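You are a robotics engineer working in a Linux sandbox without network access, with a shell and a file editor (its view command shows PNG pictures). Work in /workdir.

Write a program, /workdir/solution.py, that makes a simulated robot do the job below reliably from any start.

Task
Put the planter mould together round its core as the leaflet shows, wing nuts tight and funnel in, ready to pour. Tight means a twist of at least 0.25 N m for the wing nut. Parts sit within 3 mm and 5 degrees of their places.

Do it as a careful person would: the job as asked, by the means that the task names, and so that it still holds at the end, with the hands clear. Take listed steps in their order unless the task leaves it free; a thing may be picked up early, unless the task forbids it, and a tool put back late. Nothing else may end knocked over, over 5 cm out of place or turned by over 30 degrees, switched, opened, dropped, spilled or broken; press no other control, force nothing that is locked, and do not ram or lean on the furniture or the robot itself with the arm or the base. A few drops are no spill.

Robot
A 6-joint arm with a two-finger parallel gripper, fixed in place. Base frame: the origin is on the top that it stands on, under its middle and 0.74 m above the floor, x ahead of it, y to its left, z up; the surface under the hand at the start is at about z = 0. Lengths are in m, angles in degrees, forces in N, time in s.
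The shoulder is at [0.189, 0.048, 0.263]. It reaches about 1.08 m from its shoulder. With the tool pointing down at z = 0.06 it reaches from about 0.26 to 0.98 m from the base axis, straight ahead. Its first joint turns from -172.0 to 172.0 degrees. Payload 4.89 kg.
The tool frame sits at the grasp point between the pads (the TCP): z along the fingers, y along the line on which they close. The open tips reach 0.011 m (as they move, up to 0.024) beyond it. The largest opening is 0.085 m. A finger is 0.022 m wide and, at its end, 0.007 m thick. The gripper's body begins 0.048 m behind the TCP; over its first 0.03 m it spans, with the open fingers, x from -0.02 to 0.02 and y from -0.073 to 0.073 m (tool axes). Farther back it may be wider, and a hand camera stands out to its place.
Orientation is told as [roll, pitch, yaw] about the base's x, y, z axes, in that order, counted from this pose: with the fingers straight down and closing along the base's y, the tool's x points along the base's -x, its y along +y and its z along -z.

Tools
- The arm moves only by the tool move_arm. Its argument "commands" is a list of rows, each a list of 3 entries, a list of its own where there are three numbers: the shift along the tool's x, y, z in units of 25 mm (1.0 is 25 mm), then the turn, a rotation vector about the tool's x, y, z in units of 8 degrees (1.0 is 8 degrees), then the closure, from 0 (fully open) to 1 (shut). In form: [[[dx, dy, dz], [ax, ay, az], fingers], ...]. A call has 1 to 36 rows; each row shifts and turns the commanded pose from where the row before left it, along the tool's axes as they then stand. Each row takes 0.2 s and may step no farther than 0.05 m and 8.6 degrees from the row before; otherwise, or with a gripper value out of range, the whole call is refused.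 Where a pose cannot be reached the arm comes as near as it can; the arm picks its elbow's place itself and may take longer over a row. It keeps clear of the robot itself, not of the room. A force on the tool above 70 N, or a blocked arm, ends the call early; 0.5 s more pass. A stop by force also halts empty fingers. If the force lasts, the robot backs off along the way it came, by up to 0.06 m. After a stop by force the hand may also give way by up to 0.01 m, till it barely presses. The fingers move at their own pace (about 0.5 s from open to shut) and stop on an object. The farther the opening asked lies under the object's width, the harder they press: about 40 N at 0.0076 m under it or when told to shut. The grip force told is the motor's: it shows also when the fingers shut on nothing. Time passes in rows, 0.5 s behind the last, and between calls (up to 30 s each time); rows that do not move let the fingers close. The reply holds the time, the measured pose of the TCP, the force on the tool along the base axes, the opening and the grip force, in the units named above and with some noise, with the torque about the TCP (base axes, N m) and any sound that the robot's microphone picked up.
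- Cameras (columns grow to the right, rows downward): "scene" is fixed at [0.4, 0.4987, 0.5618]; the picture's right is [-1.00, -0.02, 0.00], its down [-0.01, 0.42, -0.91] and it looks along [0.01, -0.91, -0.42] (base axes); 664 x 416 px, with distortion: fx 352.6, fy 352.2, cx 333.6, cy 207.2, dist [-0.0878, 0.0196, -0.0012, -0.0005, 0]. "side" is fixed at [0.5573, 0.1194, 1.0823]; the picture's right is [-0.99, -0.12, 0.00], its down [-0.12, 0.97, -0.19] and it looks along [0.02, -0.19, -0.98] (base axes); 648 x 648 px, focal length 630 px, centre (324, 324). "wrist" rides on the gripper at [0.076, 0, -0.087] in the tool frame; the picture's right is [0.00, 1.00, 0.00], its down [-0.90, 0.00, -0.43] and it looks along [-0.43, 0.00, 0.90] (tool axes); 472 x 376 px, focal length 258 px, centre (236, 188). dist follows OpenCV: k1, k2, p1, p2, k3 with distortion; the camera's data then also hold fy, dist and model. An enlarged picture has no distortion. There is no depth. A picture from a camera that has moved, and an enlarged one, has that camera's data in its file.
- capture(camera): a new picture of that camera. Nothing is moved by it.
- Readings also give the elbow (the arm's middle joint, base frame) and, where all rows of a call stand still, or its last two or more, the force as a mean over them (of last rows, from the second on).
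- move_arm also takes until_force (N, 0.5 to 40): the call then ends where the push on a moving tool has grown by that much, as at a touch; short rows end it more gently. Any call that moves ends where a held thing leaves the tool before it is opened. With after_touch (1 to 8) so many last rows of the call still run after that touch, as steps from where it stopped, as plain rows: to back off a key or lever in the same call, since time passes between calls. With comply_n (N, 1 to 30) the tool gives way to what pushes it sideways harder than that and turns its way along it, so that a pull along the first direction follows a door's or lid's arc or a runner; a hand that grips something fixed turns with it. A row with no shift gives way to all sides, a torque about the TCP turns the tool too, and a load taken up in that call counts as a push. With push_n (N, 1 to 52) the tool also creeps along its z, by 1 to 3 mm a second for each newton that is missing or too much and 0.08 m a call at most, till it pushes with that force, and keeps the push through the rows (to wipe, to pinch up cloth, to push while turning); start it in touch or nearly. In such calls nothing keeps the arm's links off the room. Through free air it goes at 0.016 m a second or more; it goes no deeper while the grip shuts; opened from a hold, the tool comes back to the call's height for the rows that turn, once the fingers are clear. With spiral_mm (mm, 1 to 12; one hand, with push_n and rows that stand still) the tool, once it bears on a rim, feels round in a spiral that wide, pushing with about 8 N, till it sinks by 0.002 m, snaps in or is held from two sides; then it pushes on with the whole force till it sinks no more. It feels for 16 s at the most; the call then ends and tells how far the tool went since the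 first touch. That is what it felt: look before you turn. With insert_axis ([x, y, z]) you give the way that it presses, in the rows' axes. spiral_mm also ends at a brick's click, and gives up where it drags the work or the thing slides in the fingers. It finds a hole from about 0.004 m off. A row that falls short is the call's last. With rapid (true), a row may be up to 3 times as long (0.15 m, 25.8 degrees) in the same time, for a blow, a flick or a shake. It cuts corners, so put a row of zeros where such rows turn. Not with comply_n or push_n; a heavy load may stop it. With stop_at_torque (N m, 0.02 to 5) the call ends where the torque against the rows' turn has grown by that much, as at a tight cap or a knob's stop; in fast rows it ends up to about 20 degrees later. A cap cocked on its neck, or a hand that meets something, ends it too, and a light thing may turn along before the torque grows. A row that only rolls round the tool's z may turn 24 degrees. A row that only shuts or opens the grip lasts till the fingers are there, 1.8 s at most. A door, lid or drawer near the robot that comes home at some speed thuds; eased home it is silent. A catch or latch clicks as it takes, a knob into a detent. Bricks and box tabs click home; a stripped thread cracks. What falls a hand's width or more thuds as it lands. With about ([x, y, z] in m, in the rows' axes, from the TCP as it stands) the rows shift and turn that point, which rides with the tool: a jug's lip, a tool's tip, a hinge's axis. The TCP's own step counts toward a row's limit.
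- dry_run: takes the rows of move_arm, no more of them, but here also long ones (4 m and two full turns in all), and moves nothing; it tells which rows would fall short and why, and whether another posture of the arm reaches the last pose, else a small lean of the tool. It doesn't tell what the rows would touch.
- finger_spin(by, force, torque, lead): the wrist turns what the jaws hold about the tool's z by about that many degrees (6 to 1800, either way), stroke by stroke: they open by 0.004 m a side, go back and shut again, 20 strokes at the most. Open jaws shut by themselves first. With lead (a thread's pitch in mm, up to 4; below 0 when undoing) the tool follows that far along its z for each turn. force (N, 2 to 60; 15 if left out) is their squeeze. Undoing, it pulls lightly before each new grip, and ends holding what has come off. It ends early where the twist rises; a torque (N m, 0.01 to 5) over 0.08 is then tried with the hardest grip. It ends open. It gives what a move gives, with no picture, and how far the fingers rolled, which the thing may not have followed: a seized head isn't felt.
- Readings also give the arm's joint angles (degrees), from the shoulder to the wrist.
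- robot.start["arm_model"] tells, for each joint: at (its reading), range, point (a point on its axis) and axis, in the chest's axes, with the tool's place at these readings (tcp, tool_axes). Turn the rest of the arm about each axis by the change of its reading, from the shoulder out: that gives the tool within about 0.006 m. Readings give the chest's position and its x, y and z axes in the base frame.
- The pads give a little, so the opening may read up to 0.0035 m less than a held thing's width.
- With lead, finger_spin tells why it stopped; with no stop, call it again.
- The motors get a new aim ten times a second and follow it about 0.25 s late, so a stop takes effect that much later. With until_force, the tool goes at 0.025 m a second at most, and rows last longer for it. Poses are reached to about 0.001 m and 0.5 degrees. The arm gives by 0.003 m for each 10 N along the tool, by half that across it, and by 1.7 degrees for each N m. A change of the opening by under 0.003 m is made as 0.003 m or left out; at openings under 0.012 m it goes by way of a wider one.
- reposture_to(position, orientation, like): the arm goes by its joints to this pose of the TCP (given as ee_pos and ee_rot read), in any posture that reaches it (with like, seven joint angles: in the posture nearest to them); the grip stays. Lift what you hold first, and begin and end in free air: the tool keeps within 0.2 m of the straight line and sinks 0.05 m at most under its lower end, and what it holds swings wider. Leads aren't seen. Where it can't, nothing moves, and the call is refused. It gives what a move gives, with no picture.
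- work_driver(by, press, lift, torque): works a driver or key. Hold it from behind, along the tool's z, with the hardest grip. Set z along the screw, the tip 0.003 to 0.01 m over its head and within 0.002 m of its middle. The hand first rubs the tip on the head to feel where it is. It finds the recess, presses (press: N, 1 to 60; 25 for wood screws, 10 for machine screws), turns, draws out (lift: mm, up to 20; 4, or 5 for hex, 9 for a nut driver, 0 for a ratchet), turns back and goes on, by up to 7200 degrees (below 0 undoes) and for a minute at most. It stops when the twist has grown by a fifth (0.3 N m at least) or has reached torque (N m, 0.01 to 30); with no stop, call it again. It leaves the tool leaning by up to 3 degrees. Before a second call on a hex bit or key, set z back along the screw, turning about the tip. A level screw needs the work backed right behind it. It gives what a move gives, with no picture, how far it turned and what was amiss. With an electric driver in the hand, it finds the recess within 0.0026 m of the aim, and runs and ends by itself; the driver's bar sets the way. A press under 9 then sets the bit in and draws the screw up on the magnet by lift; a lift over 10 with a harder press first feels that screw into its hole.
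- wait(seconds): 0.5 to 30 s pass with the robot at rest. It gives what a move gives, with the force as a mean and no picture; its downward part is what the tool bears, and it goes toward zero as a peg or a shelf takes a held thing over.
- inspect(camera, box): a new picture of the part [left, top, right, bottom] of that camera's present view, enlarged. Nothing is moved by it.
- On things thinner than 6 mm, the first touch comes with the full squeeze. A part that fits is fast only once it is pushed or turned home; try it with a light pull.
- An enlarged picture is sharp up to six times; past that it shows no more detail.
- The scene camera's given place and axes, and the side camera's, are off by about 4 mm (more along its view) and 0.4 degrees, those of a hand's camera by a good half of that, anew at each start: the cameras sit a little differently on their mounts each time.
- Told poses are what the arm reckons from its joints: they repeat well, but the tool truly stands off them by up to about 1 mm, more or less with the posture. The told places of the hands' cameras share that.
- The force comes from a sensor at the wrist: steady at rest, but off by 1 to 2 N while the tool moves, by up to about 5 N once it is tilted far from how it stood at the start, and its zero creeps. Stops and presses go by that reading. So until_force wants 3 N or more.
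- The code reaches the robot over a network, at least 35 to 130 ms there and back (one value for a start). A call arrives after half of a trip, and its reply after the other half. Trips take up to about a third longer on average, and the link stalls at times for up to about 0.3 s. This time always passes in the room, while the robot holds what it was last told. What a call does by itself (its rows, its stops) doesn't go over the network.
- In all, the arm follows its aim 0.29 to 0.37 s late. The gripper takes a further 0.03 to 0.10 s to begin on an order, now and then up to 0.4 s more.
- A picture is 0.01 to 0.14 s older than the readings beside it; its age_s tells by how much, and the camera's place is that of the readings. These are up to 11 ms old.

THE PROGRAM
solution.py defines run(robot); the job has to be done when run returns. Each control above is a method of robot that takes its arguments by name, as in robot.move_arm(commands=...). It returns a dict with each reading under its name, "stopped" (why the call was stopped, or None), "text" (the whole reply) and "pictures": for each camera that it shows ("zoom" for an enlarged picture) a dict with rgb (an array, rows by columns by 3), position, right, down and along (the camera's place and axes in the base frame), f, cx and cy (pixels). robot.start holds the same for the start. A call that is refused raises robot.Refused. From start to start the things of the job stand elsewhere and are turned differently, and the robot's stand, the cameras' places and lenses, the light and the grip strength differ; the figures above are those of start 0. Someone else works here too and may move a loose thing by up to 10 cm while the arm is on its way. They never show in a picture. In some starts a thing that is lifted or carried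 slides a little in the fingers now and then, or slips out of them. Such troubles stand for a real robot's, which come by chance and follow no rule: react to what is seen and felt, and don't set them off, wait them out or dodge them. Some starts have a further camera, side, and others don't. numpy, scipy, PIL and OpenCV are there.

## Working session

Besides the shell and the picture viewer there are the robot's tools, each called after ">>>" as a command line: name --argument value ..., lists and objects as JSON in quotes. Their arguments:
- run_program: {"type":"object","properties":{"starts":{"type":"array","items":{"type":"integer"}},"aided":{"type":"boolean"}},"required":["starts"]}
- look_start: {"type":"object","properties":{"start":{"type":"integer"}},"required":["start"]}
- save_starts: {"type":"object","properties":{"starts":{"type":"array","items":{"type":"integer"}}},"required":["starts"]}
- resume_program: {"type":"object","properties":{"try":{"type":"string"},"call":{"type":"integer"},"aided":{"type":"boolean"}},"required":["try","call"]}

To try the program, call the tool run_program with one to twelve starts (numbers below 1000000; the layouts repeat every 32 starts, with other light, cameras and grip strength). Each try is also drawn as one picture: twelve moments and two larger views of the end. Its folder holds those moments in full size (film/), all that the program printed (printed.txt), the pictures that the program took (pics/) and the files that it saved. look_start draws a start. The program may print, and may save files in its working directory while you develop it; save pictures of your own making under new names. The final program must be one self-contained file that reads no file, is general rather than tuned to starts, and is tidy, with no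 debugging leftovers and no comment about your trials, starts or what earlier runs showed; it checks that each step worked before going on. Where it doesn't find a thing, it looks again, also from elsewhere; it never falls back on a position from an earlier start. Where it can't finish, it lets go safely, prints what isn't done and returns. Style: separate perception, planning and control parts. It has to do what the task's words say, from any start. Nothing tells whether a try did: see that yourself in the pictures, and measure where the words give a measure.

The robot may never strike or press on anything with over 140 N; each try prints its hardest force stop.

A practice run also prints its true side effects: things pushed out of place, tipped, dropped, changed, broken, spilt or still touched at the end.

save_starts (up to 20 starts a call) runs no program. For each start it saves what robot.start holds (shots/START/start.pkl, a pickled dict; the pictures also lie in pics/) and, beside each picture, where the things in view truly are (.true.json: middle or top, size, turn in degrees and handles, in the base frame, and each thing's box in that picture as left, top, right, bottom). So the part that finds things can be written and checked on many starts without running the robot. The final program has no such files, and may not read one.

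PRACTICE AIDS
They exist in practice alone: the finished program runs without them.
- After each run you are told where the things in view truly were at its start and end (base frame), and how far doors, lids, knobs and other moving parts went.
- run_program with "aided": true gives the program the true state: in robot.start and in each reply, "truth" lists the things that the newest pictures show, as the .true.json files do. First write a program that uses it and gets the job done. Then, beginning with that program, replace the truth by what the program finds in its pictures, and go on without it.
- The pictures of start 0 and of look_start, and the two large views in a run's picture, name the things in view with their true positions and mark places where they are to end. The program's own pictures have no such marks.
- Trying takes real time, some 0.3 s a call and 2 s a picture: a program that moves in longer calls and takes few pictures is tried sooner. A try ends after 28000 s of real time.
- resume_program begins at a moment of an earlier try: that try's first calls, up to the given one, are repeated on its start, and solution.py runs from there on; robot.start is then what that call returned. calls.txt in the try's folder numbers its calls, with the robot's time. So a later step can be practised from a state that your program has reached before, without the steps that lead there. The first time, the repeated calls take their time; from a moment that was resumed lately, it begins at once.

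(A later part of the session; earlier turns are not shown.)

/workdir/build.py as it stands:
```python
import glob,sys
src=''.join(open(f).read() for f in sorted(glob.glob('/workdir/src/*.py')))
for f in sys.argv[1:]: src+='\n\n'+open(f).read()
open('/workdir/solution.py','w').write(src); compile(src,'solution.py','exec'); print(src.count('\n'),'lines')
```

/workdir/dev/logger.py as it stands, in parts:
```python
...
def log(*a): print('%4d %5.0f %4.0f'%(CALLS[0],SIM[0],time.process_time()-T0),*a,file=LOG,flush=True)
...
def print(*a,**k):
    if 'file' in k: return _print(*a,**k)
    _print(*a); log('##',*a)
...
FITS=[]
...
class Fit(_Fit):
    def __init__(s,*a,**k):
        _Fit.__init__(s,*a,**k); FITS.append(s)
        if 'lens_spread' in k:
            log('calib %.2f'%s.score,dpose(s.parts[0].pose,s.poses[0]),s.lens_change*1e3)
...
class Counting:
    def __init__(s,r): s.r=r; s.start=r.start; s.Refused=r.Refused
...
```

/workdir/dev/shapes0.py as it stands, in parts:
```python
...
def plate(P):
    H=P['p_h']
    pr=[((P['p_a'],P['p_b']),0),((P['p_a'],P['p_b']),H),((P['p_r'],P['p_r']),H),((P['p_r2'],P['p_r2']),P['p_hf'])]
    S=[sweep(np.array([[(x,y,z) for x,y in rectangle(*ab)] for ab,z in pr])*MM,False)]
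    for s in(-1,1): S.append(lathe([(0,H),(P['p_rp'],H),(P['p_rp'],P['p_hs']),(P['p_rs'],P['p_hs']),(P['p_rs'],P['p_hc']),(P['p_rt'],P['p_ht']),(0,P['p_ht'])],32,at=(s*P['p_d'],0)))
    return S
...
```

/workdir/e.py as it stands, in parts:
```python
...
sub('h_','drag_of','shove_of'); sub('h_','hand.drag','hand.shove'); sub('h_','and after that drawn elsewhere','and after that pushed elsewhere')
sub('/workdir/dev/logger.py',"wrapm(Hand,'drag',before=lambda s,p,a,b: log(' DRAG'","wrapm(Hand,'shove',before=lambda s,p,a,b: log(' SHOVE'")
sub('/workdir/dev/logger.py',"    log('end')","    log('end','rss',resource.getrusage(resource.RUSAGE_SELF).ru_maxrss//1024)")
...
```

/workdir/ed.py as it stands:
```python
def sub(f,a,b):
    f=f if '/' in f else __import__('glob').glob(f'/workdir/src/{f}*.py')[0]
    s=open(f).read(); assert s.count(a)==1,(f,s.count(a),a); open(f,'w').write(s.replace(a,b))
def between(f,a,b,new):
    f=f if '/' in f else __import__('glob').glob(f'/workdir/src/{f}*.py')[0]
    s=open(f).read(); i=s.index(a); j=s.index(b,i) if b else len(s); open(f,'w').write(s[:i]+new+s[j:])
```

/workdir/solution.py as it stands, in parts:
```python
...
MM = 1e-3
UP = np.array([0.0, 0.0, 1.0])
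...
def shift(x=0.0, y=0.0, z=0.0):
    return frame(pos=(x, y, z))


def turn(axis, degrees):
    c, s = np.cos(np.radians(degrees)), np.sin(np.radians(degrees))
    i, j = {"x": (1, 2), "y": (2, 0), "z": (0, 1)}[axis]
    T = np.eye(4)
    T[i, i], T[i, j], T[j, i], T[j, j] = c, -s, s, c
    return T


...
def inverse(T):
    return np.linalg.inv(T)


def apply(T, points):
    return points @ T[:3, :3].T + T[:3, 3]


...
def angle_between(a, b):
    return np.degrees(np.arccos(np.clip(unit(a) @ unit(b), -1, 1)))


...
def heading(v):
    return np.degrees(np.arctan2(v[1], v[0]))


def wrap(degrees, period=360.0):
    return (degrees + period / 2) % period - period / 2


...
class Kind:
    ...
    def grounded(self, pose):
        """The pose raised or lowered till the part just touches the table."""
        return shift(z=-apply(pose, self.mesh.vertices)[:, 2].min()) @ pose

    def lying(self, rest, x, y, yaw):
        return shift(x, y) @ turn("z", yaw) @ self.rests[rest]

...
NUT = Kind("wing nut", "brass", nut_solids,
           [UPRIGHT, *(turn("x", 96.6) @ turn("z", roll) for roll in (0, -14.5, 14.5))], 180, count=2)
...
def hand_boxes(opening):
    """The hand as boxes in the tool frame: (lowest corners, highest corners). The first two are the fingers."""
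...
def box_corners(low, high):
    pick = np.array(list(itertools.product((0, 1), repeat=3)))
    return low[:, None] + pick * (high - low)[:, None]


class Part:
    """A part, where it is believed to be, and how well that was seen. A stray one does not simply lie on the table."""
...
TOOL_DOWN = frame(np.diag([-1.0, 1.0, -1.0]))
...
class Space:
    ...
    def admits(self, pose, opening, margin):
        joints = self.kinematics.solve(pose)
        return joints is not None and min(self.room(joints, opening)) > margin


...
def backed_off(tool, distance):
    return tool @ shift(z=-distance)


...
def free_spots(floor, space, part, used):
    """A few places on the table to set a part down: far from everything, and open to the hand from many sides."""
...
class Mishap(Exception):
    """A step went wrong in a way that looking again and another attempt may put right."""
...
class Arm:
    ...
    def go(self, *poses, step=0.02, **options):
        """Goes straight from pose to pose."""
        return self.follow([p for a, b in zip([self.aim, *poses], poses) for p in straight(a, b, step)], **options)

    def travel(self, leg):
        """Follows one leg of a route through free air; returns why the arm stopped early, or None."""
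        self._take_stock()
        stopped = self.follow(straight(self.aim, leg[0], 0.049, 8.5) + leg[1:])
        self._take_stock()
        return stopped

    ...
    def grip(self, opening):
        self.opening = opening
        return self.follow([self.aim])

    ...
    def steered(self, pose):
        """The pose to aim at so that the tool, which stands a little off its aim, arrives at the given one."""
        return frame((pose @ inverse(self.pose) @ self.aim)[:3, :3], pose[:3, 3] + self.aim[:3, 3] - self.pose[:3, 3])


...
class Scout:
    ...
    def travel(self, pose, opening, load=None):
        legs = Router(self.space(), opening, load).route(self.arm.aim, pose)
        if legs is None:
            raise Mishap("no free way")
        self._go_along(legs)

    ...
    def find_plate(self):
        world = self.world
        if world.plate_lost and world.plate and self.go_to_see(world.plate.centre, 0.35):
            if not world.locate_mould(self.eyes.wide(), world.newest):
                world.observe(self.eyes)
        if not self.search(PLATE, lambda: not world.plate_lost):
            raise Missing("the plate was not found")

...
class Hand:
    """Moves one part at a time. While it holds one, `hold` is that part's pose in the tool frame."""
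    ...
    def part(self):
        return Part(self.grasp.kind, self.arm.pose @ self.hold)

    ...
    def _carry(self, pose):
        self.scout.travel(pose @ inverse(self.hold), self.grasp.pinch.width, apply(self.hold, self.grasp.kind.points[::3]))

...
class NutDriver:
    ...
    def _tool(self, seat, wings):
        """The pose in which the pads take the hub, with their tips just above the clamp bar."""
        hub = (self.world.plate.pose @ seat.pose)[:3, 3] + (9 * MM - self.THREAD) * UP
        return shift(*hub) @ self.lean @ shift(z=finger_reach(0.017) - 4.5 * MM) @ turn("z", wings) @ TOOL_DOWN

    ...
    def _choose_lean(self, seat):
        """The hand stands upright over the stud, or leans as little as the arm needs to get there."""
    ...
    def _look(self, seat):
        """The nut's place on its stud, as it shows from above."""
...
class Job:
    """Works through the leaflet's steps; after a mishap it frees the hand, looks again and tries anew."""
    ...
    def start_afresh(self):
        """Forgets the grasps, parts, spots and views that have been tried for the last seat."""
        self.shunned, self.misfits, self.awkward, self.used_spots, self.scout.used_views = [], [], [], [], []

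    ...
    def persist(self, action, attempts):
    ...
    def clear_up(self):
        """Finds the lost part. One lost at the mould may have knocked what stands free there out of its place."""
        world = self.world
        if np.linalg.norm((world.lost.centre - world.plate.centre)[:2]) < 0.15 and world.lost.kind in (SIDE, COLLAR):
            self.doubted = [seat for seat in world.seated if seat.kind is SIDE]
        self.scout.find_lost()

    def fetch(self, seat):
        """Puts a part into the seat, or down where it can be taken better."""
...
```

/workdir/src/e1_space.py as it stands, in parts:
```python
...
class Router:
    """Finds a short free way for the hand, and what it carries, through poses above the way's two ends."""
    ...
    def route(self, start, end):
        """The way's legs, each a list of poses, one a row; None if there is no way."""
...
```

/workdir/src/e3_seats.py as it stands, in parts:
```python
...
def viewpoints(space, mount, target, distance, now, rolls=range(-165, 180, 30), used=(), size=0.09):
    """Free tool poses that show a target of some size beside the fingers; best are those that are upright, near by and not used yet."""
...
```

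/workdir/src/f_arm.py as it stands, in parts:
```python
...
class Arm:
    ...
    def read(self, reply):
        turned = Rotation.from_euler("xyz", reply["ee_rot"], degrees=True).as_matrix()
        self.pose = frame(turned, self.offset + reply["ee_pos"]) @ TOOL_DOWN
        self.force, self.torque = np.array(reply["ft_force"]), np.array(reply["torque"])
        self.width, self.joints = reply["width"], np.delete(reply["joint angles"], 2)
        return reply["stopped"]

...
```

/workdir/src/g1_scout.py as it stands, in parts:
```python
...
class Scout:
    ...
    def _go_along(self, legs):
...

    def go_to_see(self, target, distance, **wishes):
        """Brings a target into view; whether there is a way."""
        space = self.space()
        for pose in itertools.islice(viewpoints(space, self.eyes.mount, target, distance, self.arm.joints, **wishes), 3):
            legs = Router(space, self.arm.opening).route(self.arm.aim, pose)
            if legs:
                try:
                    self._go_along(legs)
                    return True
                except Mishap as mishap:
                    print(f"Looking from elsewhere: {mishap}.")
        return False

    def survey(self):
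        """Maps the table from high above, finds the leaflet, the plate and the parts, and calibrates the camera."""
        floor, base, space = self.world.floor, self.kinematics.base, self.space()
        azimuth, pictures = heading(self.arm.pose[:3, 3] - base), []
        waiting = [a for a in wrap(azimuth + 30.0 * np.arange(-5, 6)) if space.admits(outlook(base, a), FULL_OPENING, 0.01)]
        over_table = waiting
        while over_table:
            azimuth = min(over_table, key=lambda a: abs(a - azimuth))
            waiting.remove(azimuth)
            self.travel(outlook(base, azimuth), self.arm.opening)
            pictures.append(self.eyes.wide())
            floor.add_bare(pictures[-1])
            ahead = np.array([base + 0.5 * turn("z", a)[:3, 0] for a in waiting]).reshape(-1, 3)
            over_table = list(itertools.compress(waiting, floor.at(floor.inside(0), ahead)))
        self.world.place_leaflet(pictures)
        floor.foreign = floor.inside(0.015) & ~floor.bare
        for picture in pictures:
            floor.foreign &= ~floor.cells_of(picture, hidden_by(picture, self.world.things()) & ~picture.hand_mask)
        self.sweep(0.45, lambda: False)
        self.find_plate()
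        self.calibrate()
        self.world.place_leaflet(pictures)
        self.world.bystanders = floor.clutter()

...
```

```bash
cd /workdir
python3 - <<'EOF'
from ed import *
between('g1','    def go_to_see(self','    def survey(self)','''    def go_to_see(self, target, distance, **wishes):
        """Brings a target into view, from farther off if need be; whether there is a way."""
        space = self.space()
        for reach in [distance, *np.arange(distance + 0.08, 0.45, 0.08)]:
            for pose in itertools.islice(viewpoints(space, self.eyes.mount, target, reach, self.arm.joints, **wishes), 3):
                legs = Router(space, self.arm.opening).route(self.arm.aim, pose)
                if legs:
                    try:
                        self._go_along(legs)
                        return True
                    except Mishap as mishap:
                        print(f"Looking from elsewhere: {mishap}.")
        return False

''')
s=open('dev/logger.py').read()
s=s.replace("_Fit.__init__(s,*a,**k); FITS.append(s)","_Fit.__init__(s,*a,**k); FITS.append(s); del FITS[:-8]")
open('dev/logger.py','w').write(s)
EOF
sed -n 28,48p src/g1_scout.py; cat t_nutstat.py; python3 t_nutstat.py 026 028 033 034 036 | cut -c1-150
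```

```text
            if stopped == arm.FELL_SHORT:
                self.kinematics.bar(arm.joints, leg[-1])
            if stopped:
                raise Mishap(f"stopped on the way: {stopped}")

    def go_to_see(self, target, distance, **wishes):
        """Brings a target into view, from farther off if need be; whether there is a way."""
        space = self.space()
        for reach in [distance, *np.arange(distance + 0.08, 0.45, 0.08)]:
            for pose in itertools.islice(viewpoints(space, self.eyes.mount, target, reach, self.arm.joints, **wishes), 3):
                legs = Router(space, self.arm.opening).route(self.arm.aim, pose)
                if legs:
                    try:
                        self._go_along(legs)
                        return True
                    except Mishap as mishap:
                        print(f"Looking from elsewhere: {mishap}.")
        return False

    def survey(self):
        """Maps the table from high above, finds the leaflet, the plate and the parts, and calibrates the camera."""
import sys; R=sys.argv[1:]; sys.argv=sys.argv[:1]
exec(open('dev/load.py').read())
import re
rows=[]
for r in R:
  for f in sorted(glob.glob('runs/%s_*/log.txt'%r)):
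    L=open(f).read().split('\n')
    for i,l in enumerate(L):
        if 'pick wing' in l and 'FAIL' not in l:
            o=re.search(r'o\d\d\d',l)[0]; d=pickle.load(open(f.replace('log.txt',o+'_pick.pkl'),'rb')); P=d['parts'][0][1]; T=d['tool']
            if abs(P[2,2])>0.7: continue
            out='';w='';held='';low=''
            for m in L[i+1:i+60]:
                if ' mv ' in m and not held:
                    ww=float(re.search(r' w([\d.]+)',m)[1])
                    if ww<50: w=ww
                if 'held wing' in m and not held:
                    o2=re.search(r'o\d\d\d',m)[0]; e=pickle.load(open(f.replace('log.txt',o2+'_held.pkl'),'rb')); H=inverse(e['tool'])@e['parts'][0][1]
                    tips=apply(H,np.array([[21,0,9],[21,0,19.6],[-21,0,9],[-21,0,19.6]])*MM)
                    depth=np.minimum(finger_reach(e['opening'])-tips[:,2],0.011-abs(tips[:,0]))*1e3
                    held='spin %2.0f depth %s'%(90-angle_between(H[:3,1],np.array([0,1.,0])),depth.round(1))
                if 'lowered' in m: low+=' low%.1f'%float(m.split('[')[1].split()[2])
                if '##' in m: out=m.split('again:')[-1][:40]; break
                if '  nut o' in m: out='ok'; break
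                if 'ADVANCE' in m and not low: out='staged'; break
            if 'otherwise' in out: continue
            rows.append((abs(np.degrees(np.arcsin(P[2,0]))),f[5:8]+'_'+f[14:-8],angle_between(T[:3,2],-UP),angle_between(-T[:3,2],P[:3,2]),w,held,low,out))
import collections
print('level:',collections.Counter(r[-1] for r in rows if r[0]<7))
print('rolled:',collections.Counter(r[-1] for r in rows if r[0]>=7))
for r in sorted(rows,key=lambda r:r[2]):
    if r[0]>=7 or r[-1]!='ok': print('roll %2.0f %s tilt %2.0f slant %3.0f w %s %s %s %s'%r)
level: Counter({'ok': 64, 'staged': 2, ' stopped on the way: stopped in row 5: t': 1, ' no free way.': 1, ' stopped on the way: stopped in row 6: t': 
rolled: Counter({'ok': 24, ' the wing nut slipped out of the fingers': 17, ' the fingers did not close on the wing n': 12, ' stopped on the way: stopp
roll 15 034_1102 tilt  0 slant  97 w     the hand met something on its way to th
roll 15 034_1107 tilt  0 slant  97 w 41.5 spin 14 depth [5.9 5.6 1.5 0.2]  low2.5 ok
roll 15 026_1028 tilt  2 slant  99 w 41.8 spin 15 depth [ 0.5 -1.1  6.2  5.3]  low2.4 ok
roll 16 034_1102 tilt  2 slant  99 w     the hand met something on its way to th
roll 16 034_1104 tilt  2 slant  98 w 43.2 spin 13 depth [ 0.7 10.4  0.5 -1.1]  low1.5 ok
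roll  8 026_1029 tilt  4 slant 100 w 42.0    no free way.
roll 15 026_1043 tilt  4 slant 101 w 41.7 spin 15 depth [6.4 5.1 2.  0.1]  low1.6 ok
roll 17 026_1055 tilt  4 slant  93 w 42.0 spin 16 depth [ 8.2  3.2  0.1 -0.1]  low1.4 ok
roll 15 036_1106 tilt  6 slant  91 w 41.5 spin 15 depth [7.  4.4 0.6 0.5]  low1.4 ok
roll  0 034_1100 tilt  6 slant  91 w 0.0    stopped on the way: stopped in row 12: 
roll 16 026_1053 tilt  6 slant  91 w 36.0    the fingers did not close on the wing n
roll 15 034_1109 tilt  8 slant  89 w 41.5 spin 14 depth [6.6 4.8 0.2 0.4]  low1.8 ok
roll 16 033_1098 tilt  8 slant  90 w 35.0    the fingers did not close on the wing n
roll 15 033_1096 tilt  8 slant  89 w 42.4 spin 16 depth [-2.1 -1.6  8.7 -1.7]   the wing nut slipped out of the fingers
roll 15 026_1028 tilt  8 slant  89 w 34.9    the fingers did not close on the wing n
roll 15 033_1092 tilt  8 slant  89 w 36.5    the fingers did not close on the wing n
roll 17 036_1121 tilt 10 slant  88 w 36.4    the fingers did not close on the wing n
roll 17 036_1089 tilt 10 slant  88 w 41.7 spin -14 depth [0.3 0.8 7.4 4. ]  low1.4 ok
roll 15 036_1119 tilt 10 slant  87 w 42.0 spin 13 depth [ 9.1  2.3 -0.3  0.4]  low1.7 ok
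roll  0 036_1121 tilt 10 slant  87 w 42.0 spin -0 depth [5.  1.7 5.4 1.1]   the wing nut slipped out of the fingers
roll  0 033_1098 tilt 10 slant  87 w 0.0    stopped on the way: stopped in row 7: t
roll 15 026_1026 tilt 10 slant  87 w 28.0    the fingers did not close on the wing n
roll 15 034_1106 tilt 10 slant  87 w 40.8 spin 19 depth [ 6.7  4.8 -1.6  0. ]   the wing nut slipped out of the fingers
roll 15 036_1095 tilt 10 slant  87 w 41.5 spin 14 depth [8.9 2.5 1.  1.5]  low1.3 ok
roll 15 028_1086 tilt 10 slant  87 w 41.1 spin 16 depth [ 8.9  2.6 -0.2  0.8]  low-0.3 ok
roll 16 034_1102 tilt 10 slant  87 w 42.0 spin 15 depth [ 7.6  3.8 -0.7  0.5]  low1.7 ok
roll 16 033_1090 tilt 10 slant  87 w 34.7    the fingers did not close on the wing n
roll 15 036_1121 tilt 10 slant  86 w 41.6 spin 18 depth [ 9.   2.4 -0.3  0.4]  low1.8 ok
roll 16 033_1089 tilt 10 slant  87 w 41.1 spin -17 depth [-0.8  0.2  8.6  2.9]   the wing nut slipped out of the fingers
roll 15 026_1031 tilt 12 slant  85 w 41.5 spin -17 depth [0.9 1.2 8.  3.4]   the wing nut slipped out of the fingers
roll 15 026_1055 tilt 12 slant  84 w 0.0    stopped on the way: stopped in row 23: 
roll 15 028_1057 tilt 12 slant  85 w 41.6 spin 16 depth [ 7.7  3.7 -0.9  0.3]  low0.0 ok
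roll 15 034_1101 tilt 12 slant  86 w 42.2 spin -14 depth [-1.   0.4  7.1  4.4]  low0.2 ok
roll 15 028_1058 tilt 12 slant  85 w 42.2 spin -15 depth [-0.3  0.7  8.4  3. ]   the wing nut slipped out of the fingers
roll 15 028_1061 tilt 16 slant  81 w 41.6 spin -14 depth [-1.7  0.   8.1  3.3]  low1.2 ok
roll 15 026_1029 tilt 18 slant  80 w 28.1    the fingers did not close on the wing n
roll 15 026_1054 tilt 18 slant  79 w 41.6 spin 15 depth [ 8.5  2.  -1.8 -0.9]   the wing nut slipped out of the fingers
roll 16 028_1078 tilt 18 slant  79 w 41.6 spin 16 depth [-2.1 -1.1  9.1  2.1]  low1.6 ok
roll  1 026_1050 tilt 18 slant 114 w 42.0 spin  2 depth [ 0.1  1.4 -0.7  0.4]  staged
roll 15 028_1060 tilt 20 slant  77 w 41.5 spin 15 depth [ 8.   3.4 -2.1  0.2]  low0.4 ok
roll  0 028_1082 tilt 20 slant 117 w 42.0 spin -2 depth [0.5 1.2 0.9 2.8]  staged
roll 15 028_1082 tilt 22 slant  75 w 41.7 spin -14 depth [-1.3 -1.4  8.4  2.5]   the wing nut slipped out of the fingers
roll 14 026_1031 tilt 22 slant  75 w 0.0    stopped on the way: stopped in row 1: t
roll 14 033_1095 tilt 22 slant  75 w 41.3 spin 16 depth [ 8.   3.9 -0.9 -0.2]   the wing nut slipped out of the fingers
roll 15 026_1050 tilt 22 slant  75 w 41.6 spin -15 depth [-1.9 -1.9  8.6  1.9]   the wing nut slipped out of the fingers
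roll  0 033_1090 tilt 22 slant  75 w 0.0    stopped on the way: stopped in row 6: t
roll 15 036_1118 tilt 23 slant  74 w 41.8 spin 15 depth [ 8.   2.2 -2.  -1.7]  low2.5 ok
roll 15 033_1090 tilt 24 slant  73 w 41.6 spin -15 depth [-2.4 -1.7  7.6  2.2]  low1.5 ok
roll 16 028_1063 tilt 24 slant  72 w 41.6 spin -17 depth [ 7.8  4.1 -3.  -1.4]   the wing nut slipped out of the fingers
roll  0 036_1118 tilt 24 slant  73 w 0.0    stopped on the way: stopped in row 13: 
roll 15 028_1085 tilt 24 slant  73 w 41.6 spin 16 depth [-2.4 -1.   8.   3.9]  low1.8 ok
roll 17 026_1053 tilt 24 slant  72 w 41.6 spin -15 depth [ 8.2  3.5 -1.7 -0.6]   the wing nut slipped out of the fingers
roll  0 033_1088 tilt 24 slant  72 w 42.0    no free way.
roll 15 028_1063 tilt 26 slant  71 w 41.6    the wing nut slipped out of the fingers
roll 14 036_1104 tilt 28 slant  69 w 41.6 spin -14 depth [-1.7 -1.1  7.3  3.5]  low1.4  the wing nut is not on its stud.
roll 14 026_1026 tilt 28 slant  68 w 0.0    stopped on the way: stopped in row 1: t
roll 14 034_1104 tilt 28 slant  69 w 0.0    stopped on the way: stopped in row 6: t
roll 14 033_1092 tilt 28 slant  69 w 41.6 spin 14 depth [ 7.2  2.8 -2.3 -1.7]  low0.6 ok
roll 16 033_1098 tilt 30 slant  66 w 41.4 spin -17 depth [ 6.6  2.5 -4.  -3.5]   the wing nut slipped out of the fingers
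roll 16 026_1029 tilt 30 slant  65 w 41.5 spin -17 depth [ 6.9  5.3 -3.5 -0.9]   the wing nut slipped out of the fingers
roll 18 033_1088 tilt 30 slant  66 w 41.5 spin 18 depth [-3.5 -2.4  7.7  4.1]   the wing nut slipped out of the fingers
roll 15 033_1090 tilt 30 slant  67 w 41.6 spin -15 depth [-2.7 -2.   7.2  2.5]  low1.7 ok
roll  1 026_1031 tilt 30 slant  66 w 0.0    stopped on the way: stopped in row 5: t
roll 15 036_1121 tilt 30 slant  66 w 10.8    the wing nut slipped out of the fingers
roll 14 036_1095 tilt 32 slant  66 w 36.5    the fingers did not close on the wing n
roll 14 034_1102 tilt 32 slant  65 w 0.0    stopped on the way: stopped in row 19: 
roll 14 036_1095 tilt 32 slant  66 w 37.5    the fingers did not close on the wing n
roll 18 036_1095 tilt 32 slant  65 w 42.5 spin 17 depth [-4.2 -0.9  8.9 -1. ]   the wing nut slipped out of the fingers
roll 14 036_1095 tilt 32 slant  65 w 35.5    the fingers did not close on the wing n
roll 16 036_1095 tilt 36 slant  64 w 36.0    the fingers did not close on the wing n
roll 14 028_1058 tilt 44 slant  53 w 41.5 spin 14 depth [ 4.6  5.5 -2.6 -1.7]  low1.7 ok
```

```bash
cd /workdir && sed -n 60,170p src/b_parts.py
```

```text
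    return [(vertices, faces[~seam])]


def nut_solids(steps):
    outline = [(7, 2.4), (20.2, 7.2), (21, 9), (21, 19.6), (19.9, 21.8), (16.7, 23), (11.9, 21.9), (7, 11)]
    wing = moved(slab(outline, -1.9, 1.9), turn("x", 90))
    hub = lathe([(5.3, 0), (9.5, 0), (8.1, 13), (4.7, 13), (4.1, 1.2)], steps // 2)
    return [hub, wing, moved(wing, turn("z", 180))]


def funnel_solids(steps):
    return [lathe([(4.7, 0), (6.3, 0), (7.3, 1), (7.3, 13.5), (10.7, 13.5), (26, 36), (26, 48), (24, 48), (24, 36.7),
                   (4.7, 13.7)], steps)]


def leaflet_solids(_):
    return [sweep(np.array([[(x, 0, 0), (x, 153.5, 265), (x, 193, 0)] for x in (-210, 210)]) * MM, False)]


def surface_points(mesh, spacing):
    """Points that cover a mesh, about one in each cube of the given size."""
    points = []
    for a, b, c in mesh.triangles:
        u, v = (np.linspace(0, 1, int(1.5 * np.linalg.norm(edge) / spacing) + 2) for edge in (b - a, c - b))
        points.append((a + u[:, None, None] * (b - a + v[None, :, None] * (c - b))).reshape(-1, 3))
    points = np.vstack([mesh.vertices] + points)
    return points[np.unique(np.floor(points / spacing), axis=0, return_index=True)[1]]


class Kind:
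    """A kind of part: its shape, its colour, the ways it can lie (upright first), its symmetry and how many there are."""

    def __init__(self, name, colour, solids, tilts, period, reversible=False, count=1):
        self.name, self.colour, self.period, self.reversible, self.count = name, colour, period, reversible, count
        self.mesh, self.rough = Mesh(solids(64)), Mesh(solids(16))
        self.centre = (self.mesh.vertices.min(axis=0) + self.mesh.vertices.max(axis=0)) / 2
        self.radius = np.linalg.norm(self.mesh.vertices - self.centre, axis=1).max()
        self.points = surface_points(Mesh(solids(32)), np.interp(self.radius, [0.1, 0.14, 0.27], [3, 6, 8]) * MM)
        self.rests = [self.grounded(shift(*-apply(tilt, self.centre)) @ tilt) for tilt in tilts]

    @cached_property
    def bulk(self):
        """Points spread through the part's material."""
        points = np.random.default_rng(0).uniform(self.mesh.vertices.min(axis=0), self.mesh.vertices.max(axis=0), (900, 3))
        return points[self.rough.encloses(points)][:100]

    def grounded(self, pose):
        """The pose raised or lowered till the part just touches the table."""
        return shift(z=-apply(pose, self.mesh.vertices)[:, 2].min()) @ pose

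    def lying(self, rest, x, y, yaw):
        return shift(x, y) @ turn("z", yaw) @ self.rests[rest]

    def right_way_up(self, pose):
        flipped = self.reversible and pose[2, 2] < 0
        return pose @ shift(z=2 * self.centre[2]) @ INVERTED if flipped else pose

    def alike(self, pose, other, degrees=20):
        """Whether the part has nearly the same attitude in two poses."""
        if self.period == 0:
            return angle_between(pose[:3, 2], other[:3, 2]) < degrees
        return any(gap(pose, other @ turn("z", yaw))[1] < degrees for yaw in range(0, 360, self.period))

    def span(self, rest):
        """After how many degrees of yaw the part looks the same again as it lies; 0 if it always does."""
        return self.period if abs(self.rests[rest][2, 2]) > 0.999 else 360


SIDE_RADIUS = 33.0
UPRIGHT, INVERTED = np.eye(4), turn("x", 180)
PLATE = Kind("plate", "grey", plate_solids, [UPRIGHT], 180)
FOOT = Kind("foot piece", "blue", foot_solids, [UPRIGHT], 90)
CORE = Kind("core", "grey", core_solids, [UPRIGHT, turn("x", 94.3)], 0)
SIDE = Kind("side piece", "teal", side_solids,
            [UPRIGHT, turn("y", -90), *(turn("y", 90) @ turn("z", roll) for roll in (-11.2, 11.2)), INVERTED], 360, count=4)
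COLLAR = Kind("collar", "orange", collar_solids, [UPRIGHT, turn("x", 90)], 0, reversible=True)
BAR = Kind("clamp bar", "wood", bar_solids, [UPRIGHT, turn("x", 90)], 180, reversible=True)
NUT = Kind("wing nut", "brass", nut_solids,
           [UPRIGHT, *(turn("x", 96.6) @ turn("z", roll) for roll in (0, -14.5, 14.5))], 180, count=2)
FUNNEL = Kind("funnel", "yellow", funnel_solids, [UPRIGHT, turn("x", 62.6), INVERTED, turn("x", 90)], 0)
KINDS = [PLATE, FOOT, CORE, SIDE, COLLAR, BAR, NUT, FUNNEL]
LEAFLET = Kind("leaflet", "grey", leaflet_solids, [UPRIGHT], 360)
PLINTH = Mesh([slab([(152, 133), (-115, 133), (-115, -217), (152, -217)], 66, 103)])

FULL_OPENING, PAD_HALF = 0.0853, 0.011


def finger_reach(opening):
    """How far the finger tips stand beyond the TCP at an opening."""
    return np.sqrt(0.0572 ** 2 - (opening / 2 - 0.0053) ** 2) - 0.0325


@lru_cache(maxsize=64)
def hand_boxes(opening):
    """The hand as boxes in the tool frame: (lowest corners, highest corners). The first two are the fingers."""
    y, tip = opening / 2 / MM, finger_reach(opening) / MM
    paired = [((-11, y, tip - 38), (11, y + 7.2, tip)),
              ((-14, y + 6, tip - 38), (14, y + 14, tip - 30)),
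              ((-20, y + 1, tip - 56), (20, y + 31, tip - 38)),
              ((-20, 0, -94), (20, 62 + 0.27 * y, tip - 56))]
    boxes = []
    for (x0, y0, z0), (x1, y1, z1) in paired:
        boxes += [((x0, y0, z0), (x1, y1, z1)), ((x0, -y1, z0), (x1, -y0, z1))]
    boxes += [((-20, -35, -90), (20, 35, -48)), ((-38, -38, -135), (38, 38, -84)), ((-57, -19, -114), (-35, 19, -72)),
              ((38, -7, -125), (70, 7, -96)), ((64, -16, -114), (97, 16, -74))]
    return np.array(boxes).transpose(1, 0, 2) * MM


def box_corners(low, high):
    pick = np.array(list(itertools.product((0, 1), repeat=3)))
    return low[:, None] + pick * (high - low)[:, None]
```

```bash
cd /workdir && cat > dev/nutrig.py <<'EOF'
RNG=np.random.default_rng()
_p=_print
def print(*a,**k):
    if 'file' in k: return _p(*a,**k)
    log('##',*a)
def lay(job):
    "lays the held nut down, rolled, with a random heading"
    arm,world,scout,hand=job.arm,job.world,job.scout,job.hand
    arm.go(shift(z=0.035)@arm.aim,step=0.01); space=scout.space()
    spots=free_spots(world.floor,space,hand.part,[]); w=hand.grasp.pinch.opening
    for n in range(600):
        p=spots[RNG.integers(len(spots))]+RNG.normal(0,0.015,2)
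        pose=NUT.lying(2+RNG.integers(2),*p,RNG.uniform(0,360))@turn('z',180*RNG.integers(2))
        tool=pose@inverse(hand.hold); low=apply(tool,box_corners(*hand_boxes(0.042)))[...,2].min()
        if angle_between(tool[:3,2],-UP)>55 or low<-0.006: continue
        tool=shift(z=max(0.0005,0.001-low))@tool
        if all(space.admits(shift(z=z)@tool,w,0.006) for z in (.006,.04)) and space.admits(backed_off(tool,.055),w,.01):
            try: hand._carry(shift(z=0.03)@tool@hand.hold)
            except Mishap:
                if not hand.gripping: raise
                continue
            arm.go(arm.steered(tool),step=0.004,until_force=4); world.loose.append(Part(NUT,NUT.grounded(hand.part.pose))); LASTP[0]=hand.part.centre
            _let(hand,hand.grasp.pinch); log('LAID'); return
    raise Mishap('rig: no place')
def toss(job,seat):
    arm,world,scout,drv=job.arm,job.world,job.scout,job.driver
    wings=heading((world.plate.pose@world.on_trial[1])[:3,0])
    now=heading(arm.pose[:3,0]); wings=now+wrap(wings-now,180)
    tool=shift(z=drv.THREAD+0.001)@drv._tool(seat,wings+180)
    scout.travel(backed_off(tool,0.04),drv.WIDE); arm.go(arm.steered(tool),step=0.005,until_force=8); arm.grip(0)
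    arm.go(shift(z=0.04)@arm.aim,step=0.01); world.on_trial=None; space=scout.space()
    spots=free_spots(world.floor,space,Part(NUT,NUT.lying(1,*arm.pose[:2,3],0)),[])
    for _ in range(300):
        p=spots[RNG.integers(len(spots))]+RNG.normal(0,0.015,2)
        pose=shift(*p,0.045)@turn('z',RNG.uniform(0,360))@turn('y',RNG.choice([-1,1])*RNG.uniform(45,60))@TOOL_DOWN
        if space.admits(pose,0.04,0.004) and space.admits(shift(z=.04)@pose,0.04,0.004):
            try: scout.travel(pose,0.02); break
            except Mishap: 
                if arm.width<0.005: break
    arm.grip(0.04); arm.go(shift(z=.04)@arm.aim); log('TOSSED'); LASTP[0]=arm.pose[:3,3]
    world.lost=Part(NUT,NUT.lying(1,*arm.pose[:2,3],0))
class Seated(Exception): pass
_let=Hand.let_go; _insert=Hand.insert; LASTP=[None]
def insert(s,seat,place):
    _insert(s,seat,place); log('  nut o000 kept'); raise Seated
Hand.insert=insert
def _run(robot):
    job=Job(robot); world=job.world; done=0
    try:
        job.persist(job.prepare,6); job.start_afresh()
        LASTP[0]=job.arm.pose[:3,3]; job.rank=lambda part: np.linalg.norm((part.centre-LASTP[0])[:2])
        def step():
            Hand.SKIM=VARIANTS[RNG.integers(len(VARIANTS))]*MM; log('== ADVANCE VARIANT %.1f'%(Hand.SKIM*1e3)); job.scout.find_plate()
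            if SIM[0]>END: return True
            if world.lost: job.clear_up()
            try:
                if not world.on_trial: job.fetch(seat)
            except Seated: lay(job); return True
            if world.on_trial:
                job.driver._choose_lean(seat); job.driver._look(seat); toss(job,seat); return True
        while SIM[0]<END:
            seat=job.seats[8+RNG.integers(2)]
            job.persist(step,30); job.start_afresh(); done+=1
    except (Missing,Mishap) as m: _p('ended:',m); log('ENDED',m)
    _p('cycles',done)
VARIANTS=[0.6,-0.6,-1.6]; END=1000
EOF
python3 - <<'EOF'
s=open('t_nutstat.py').read()
s=s.replace("    for i,l in enumerate(L):\n","    var=''\n    for i,l in enumerate(L):\n        if 'VARIANT' in l: var=l.split()[-1]\n",1)
s=s.replace("w,held,low,out))","w,held,low,out[:30],var))")
s=s[:s.index("import collections")]+'''import collections,os
for v in sorted({r[-1] for r in rows}):
    print('variant',v,'level:',dict(collections.Counter(r[-2] for r in rows if r[0]<7 and r[-1]==v)))
    for a,b in ((0,7),(7,17),(17,90)): print('   rolled, tilt',a,b,dict(collections.Counter(r[-2] for r in rows if r[0]>=7 and r[-1]==v and a<=r[2]<b)))
if os.environ.get('ALL'):
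  for r in sorted(rows,key=lambda r:(r[-1],r[2])):
    if r[-2]!='ok' or os.environ['ALL']=='2': print('roll %2.0f %s tilt %2.0f slant %3.0f w %s %s %s %s %s'%r)
'''
open('t_nutstat.py','w').write(s)
EOF
python3 build.py dev/logger.py dev/nutrig.py && python3 -c "import ast;ast.parse(open('solution.py').read())" && rm -rf runs/01[0-9]_* runs/02[0-5]_* && du -sh runs
```

```text
2633 lines
7.4G	runs
```

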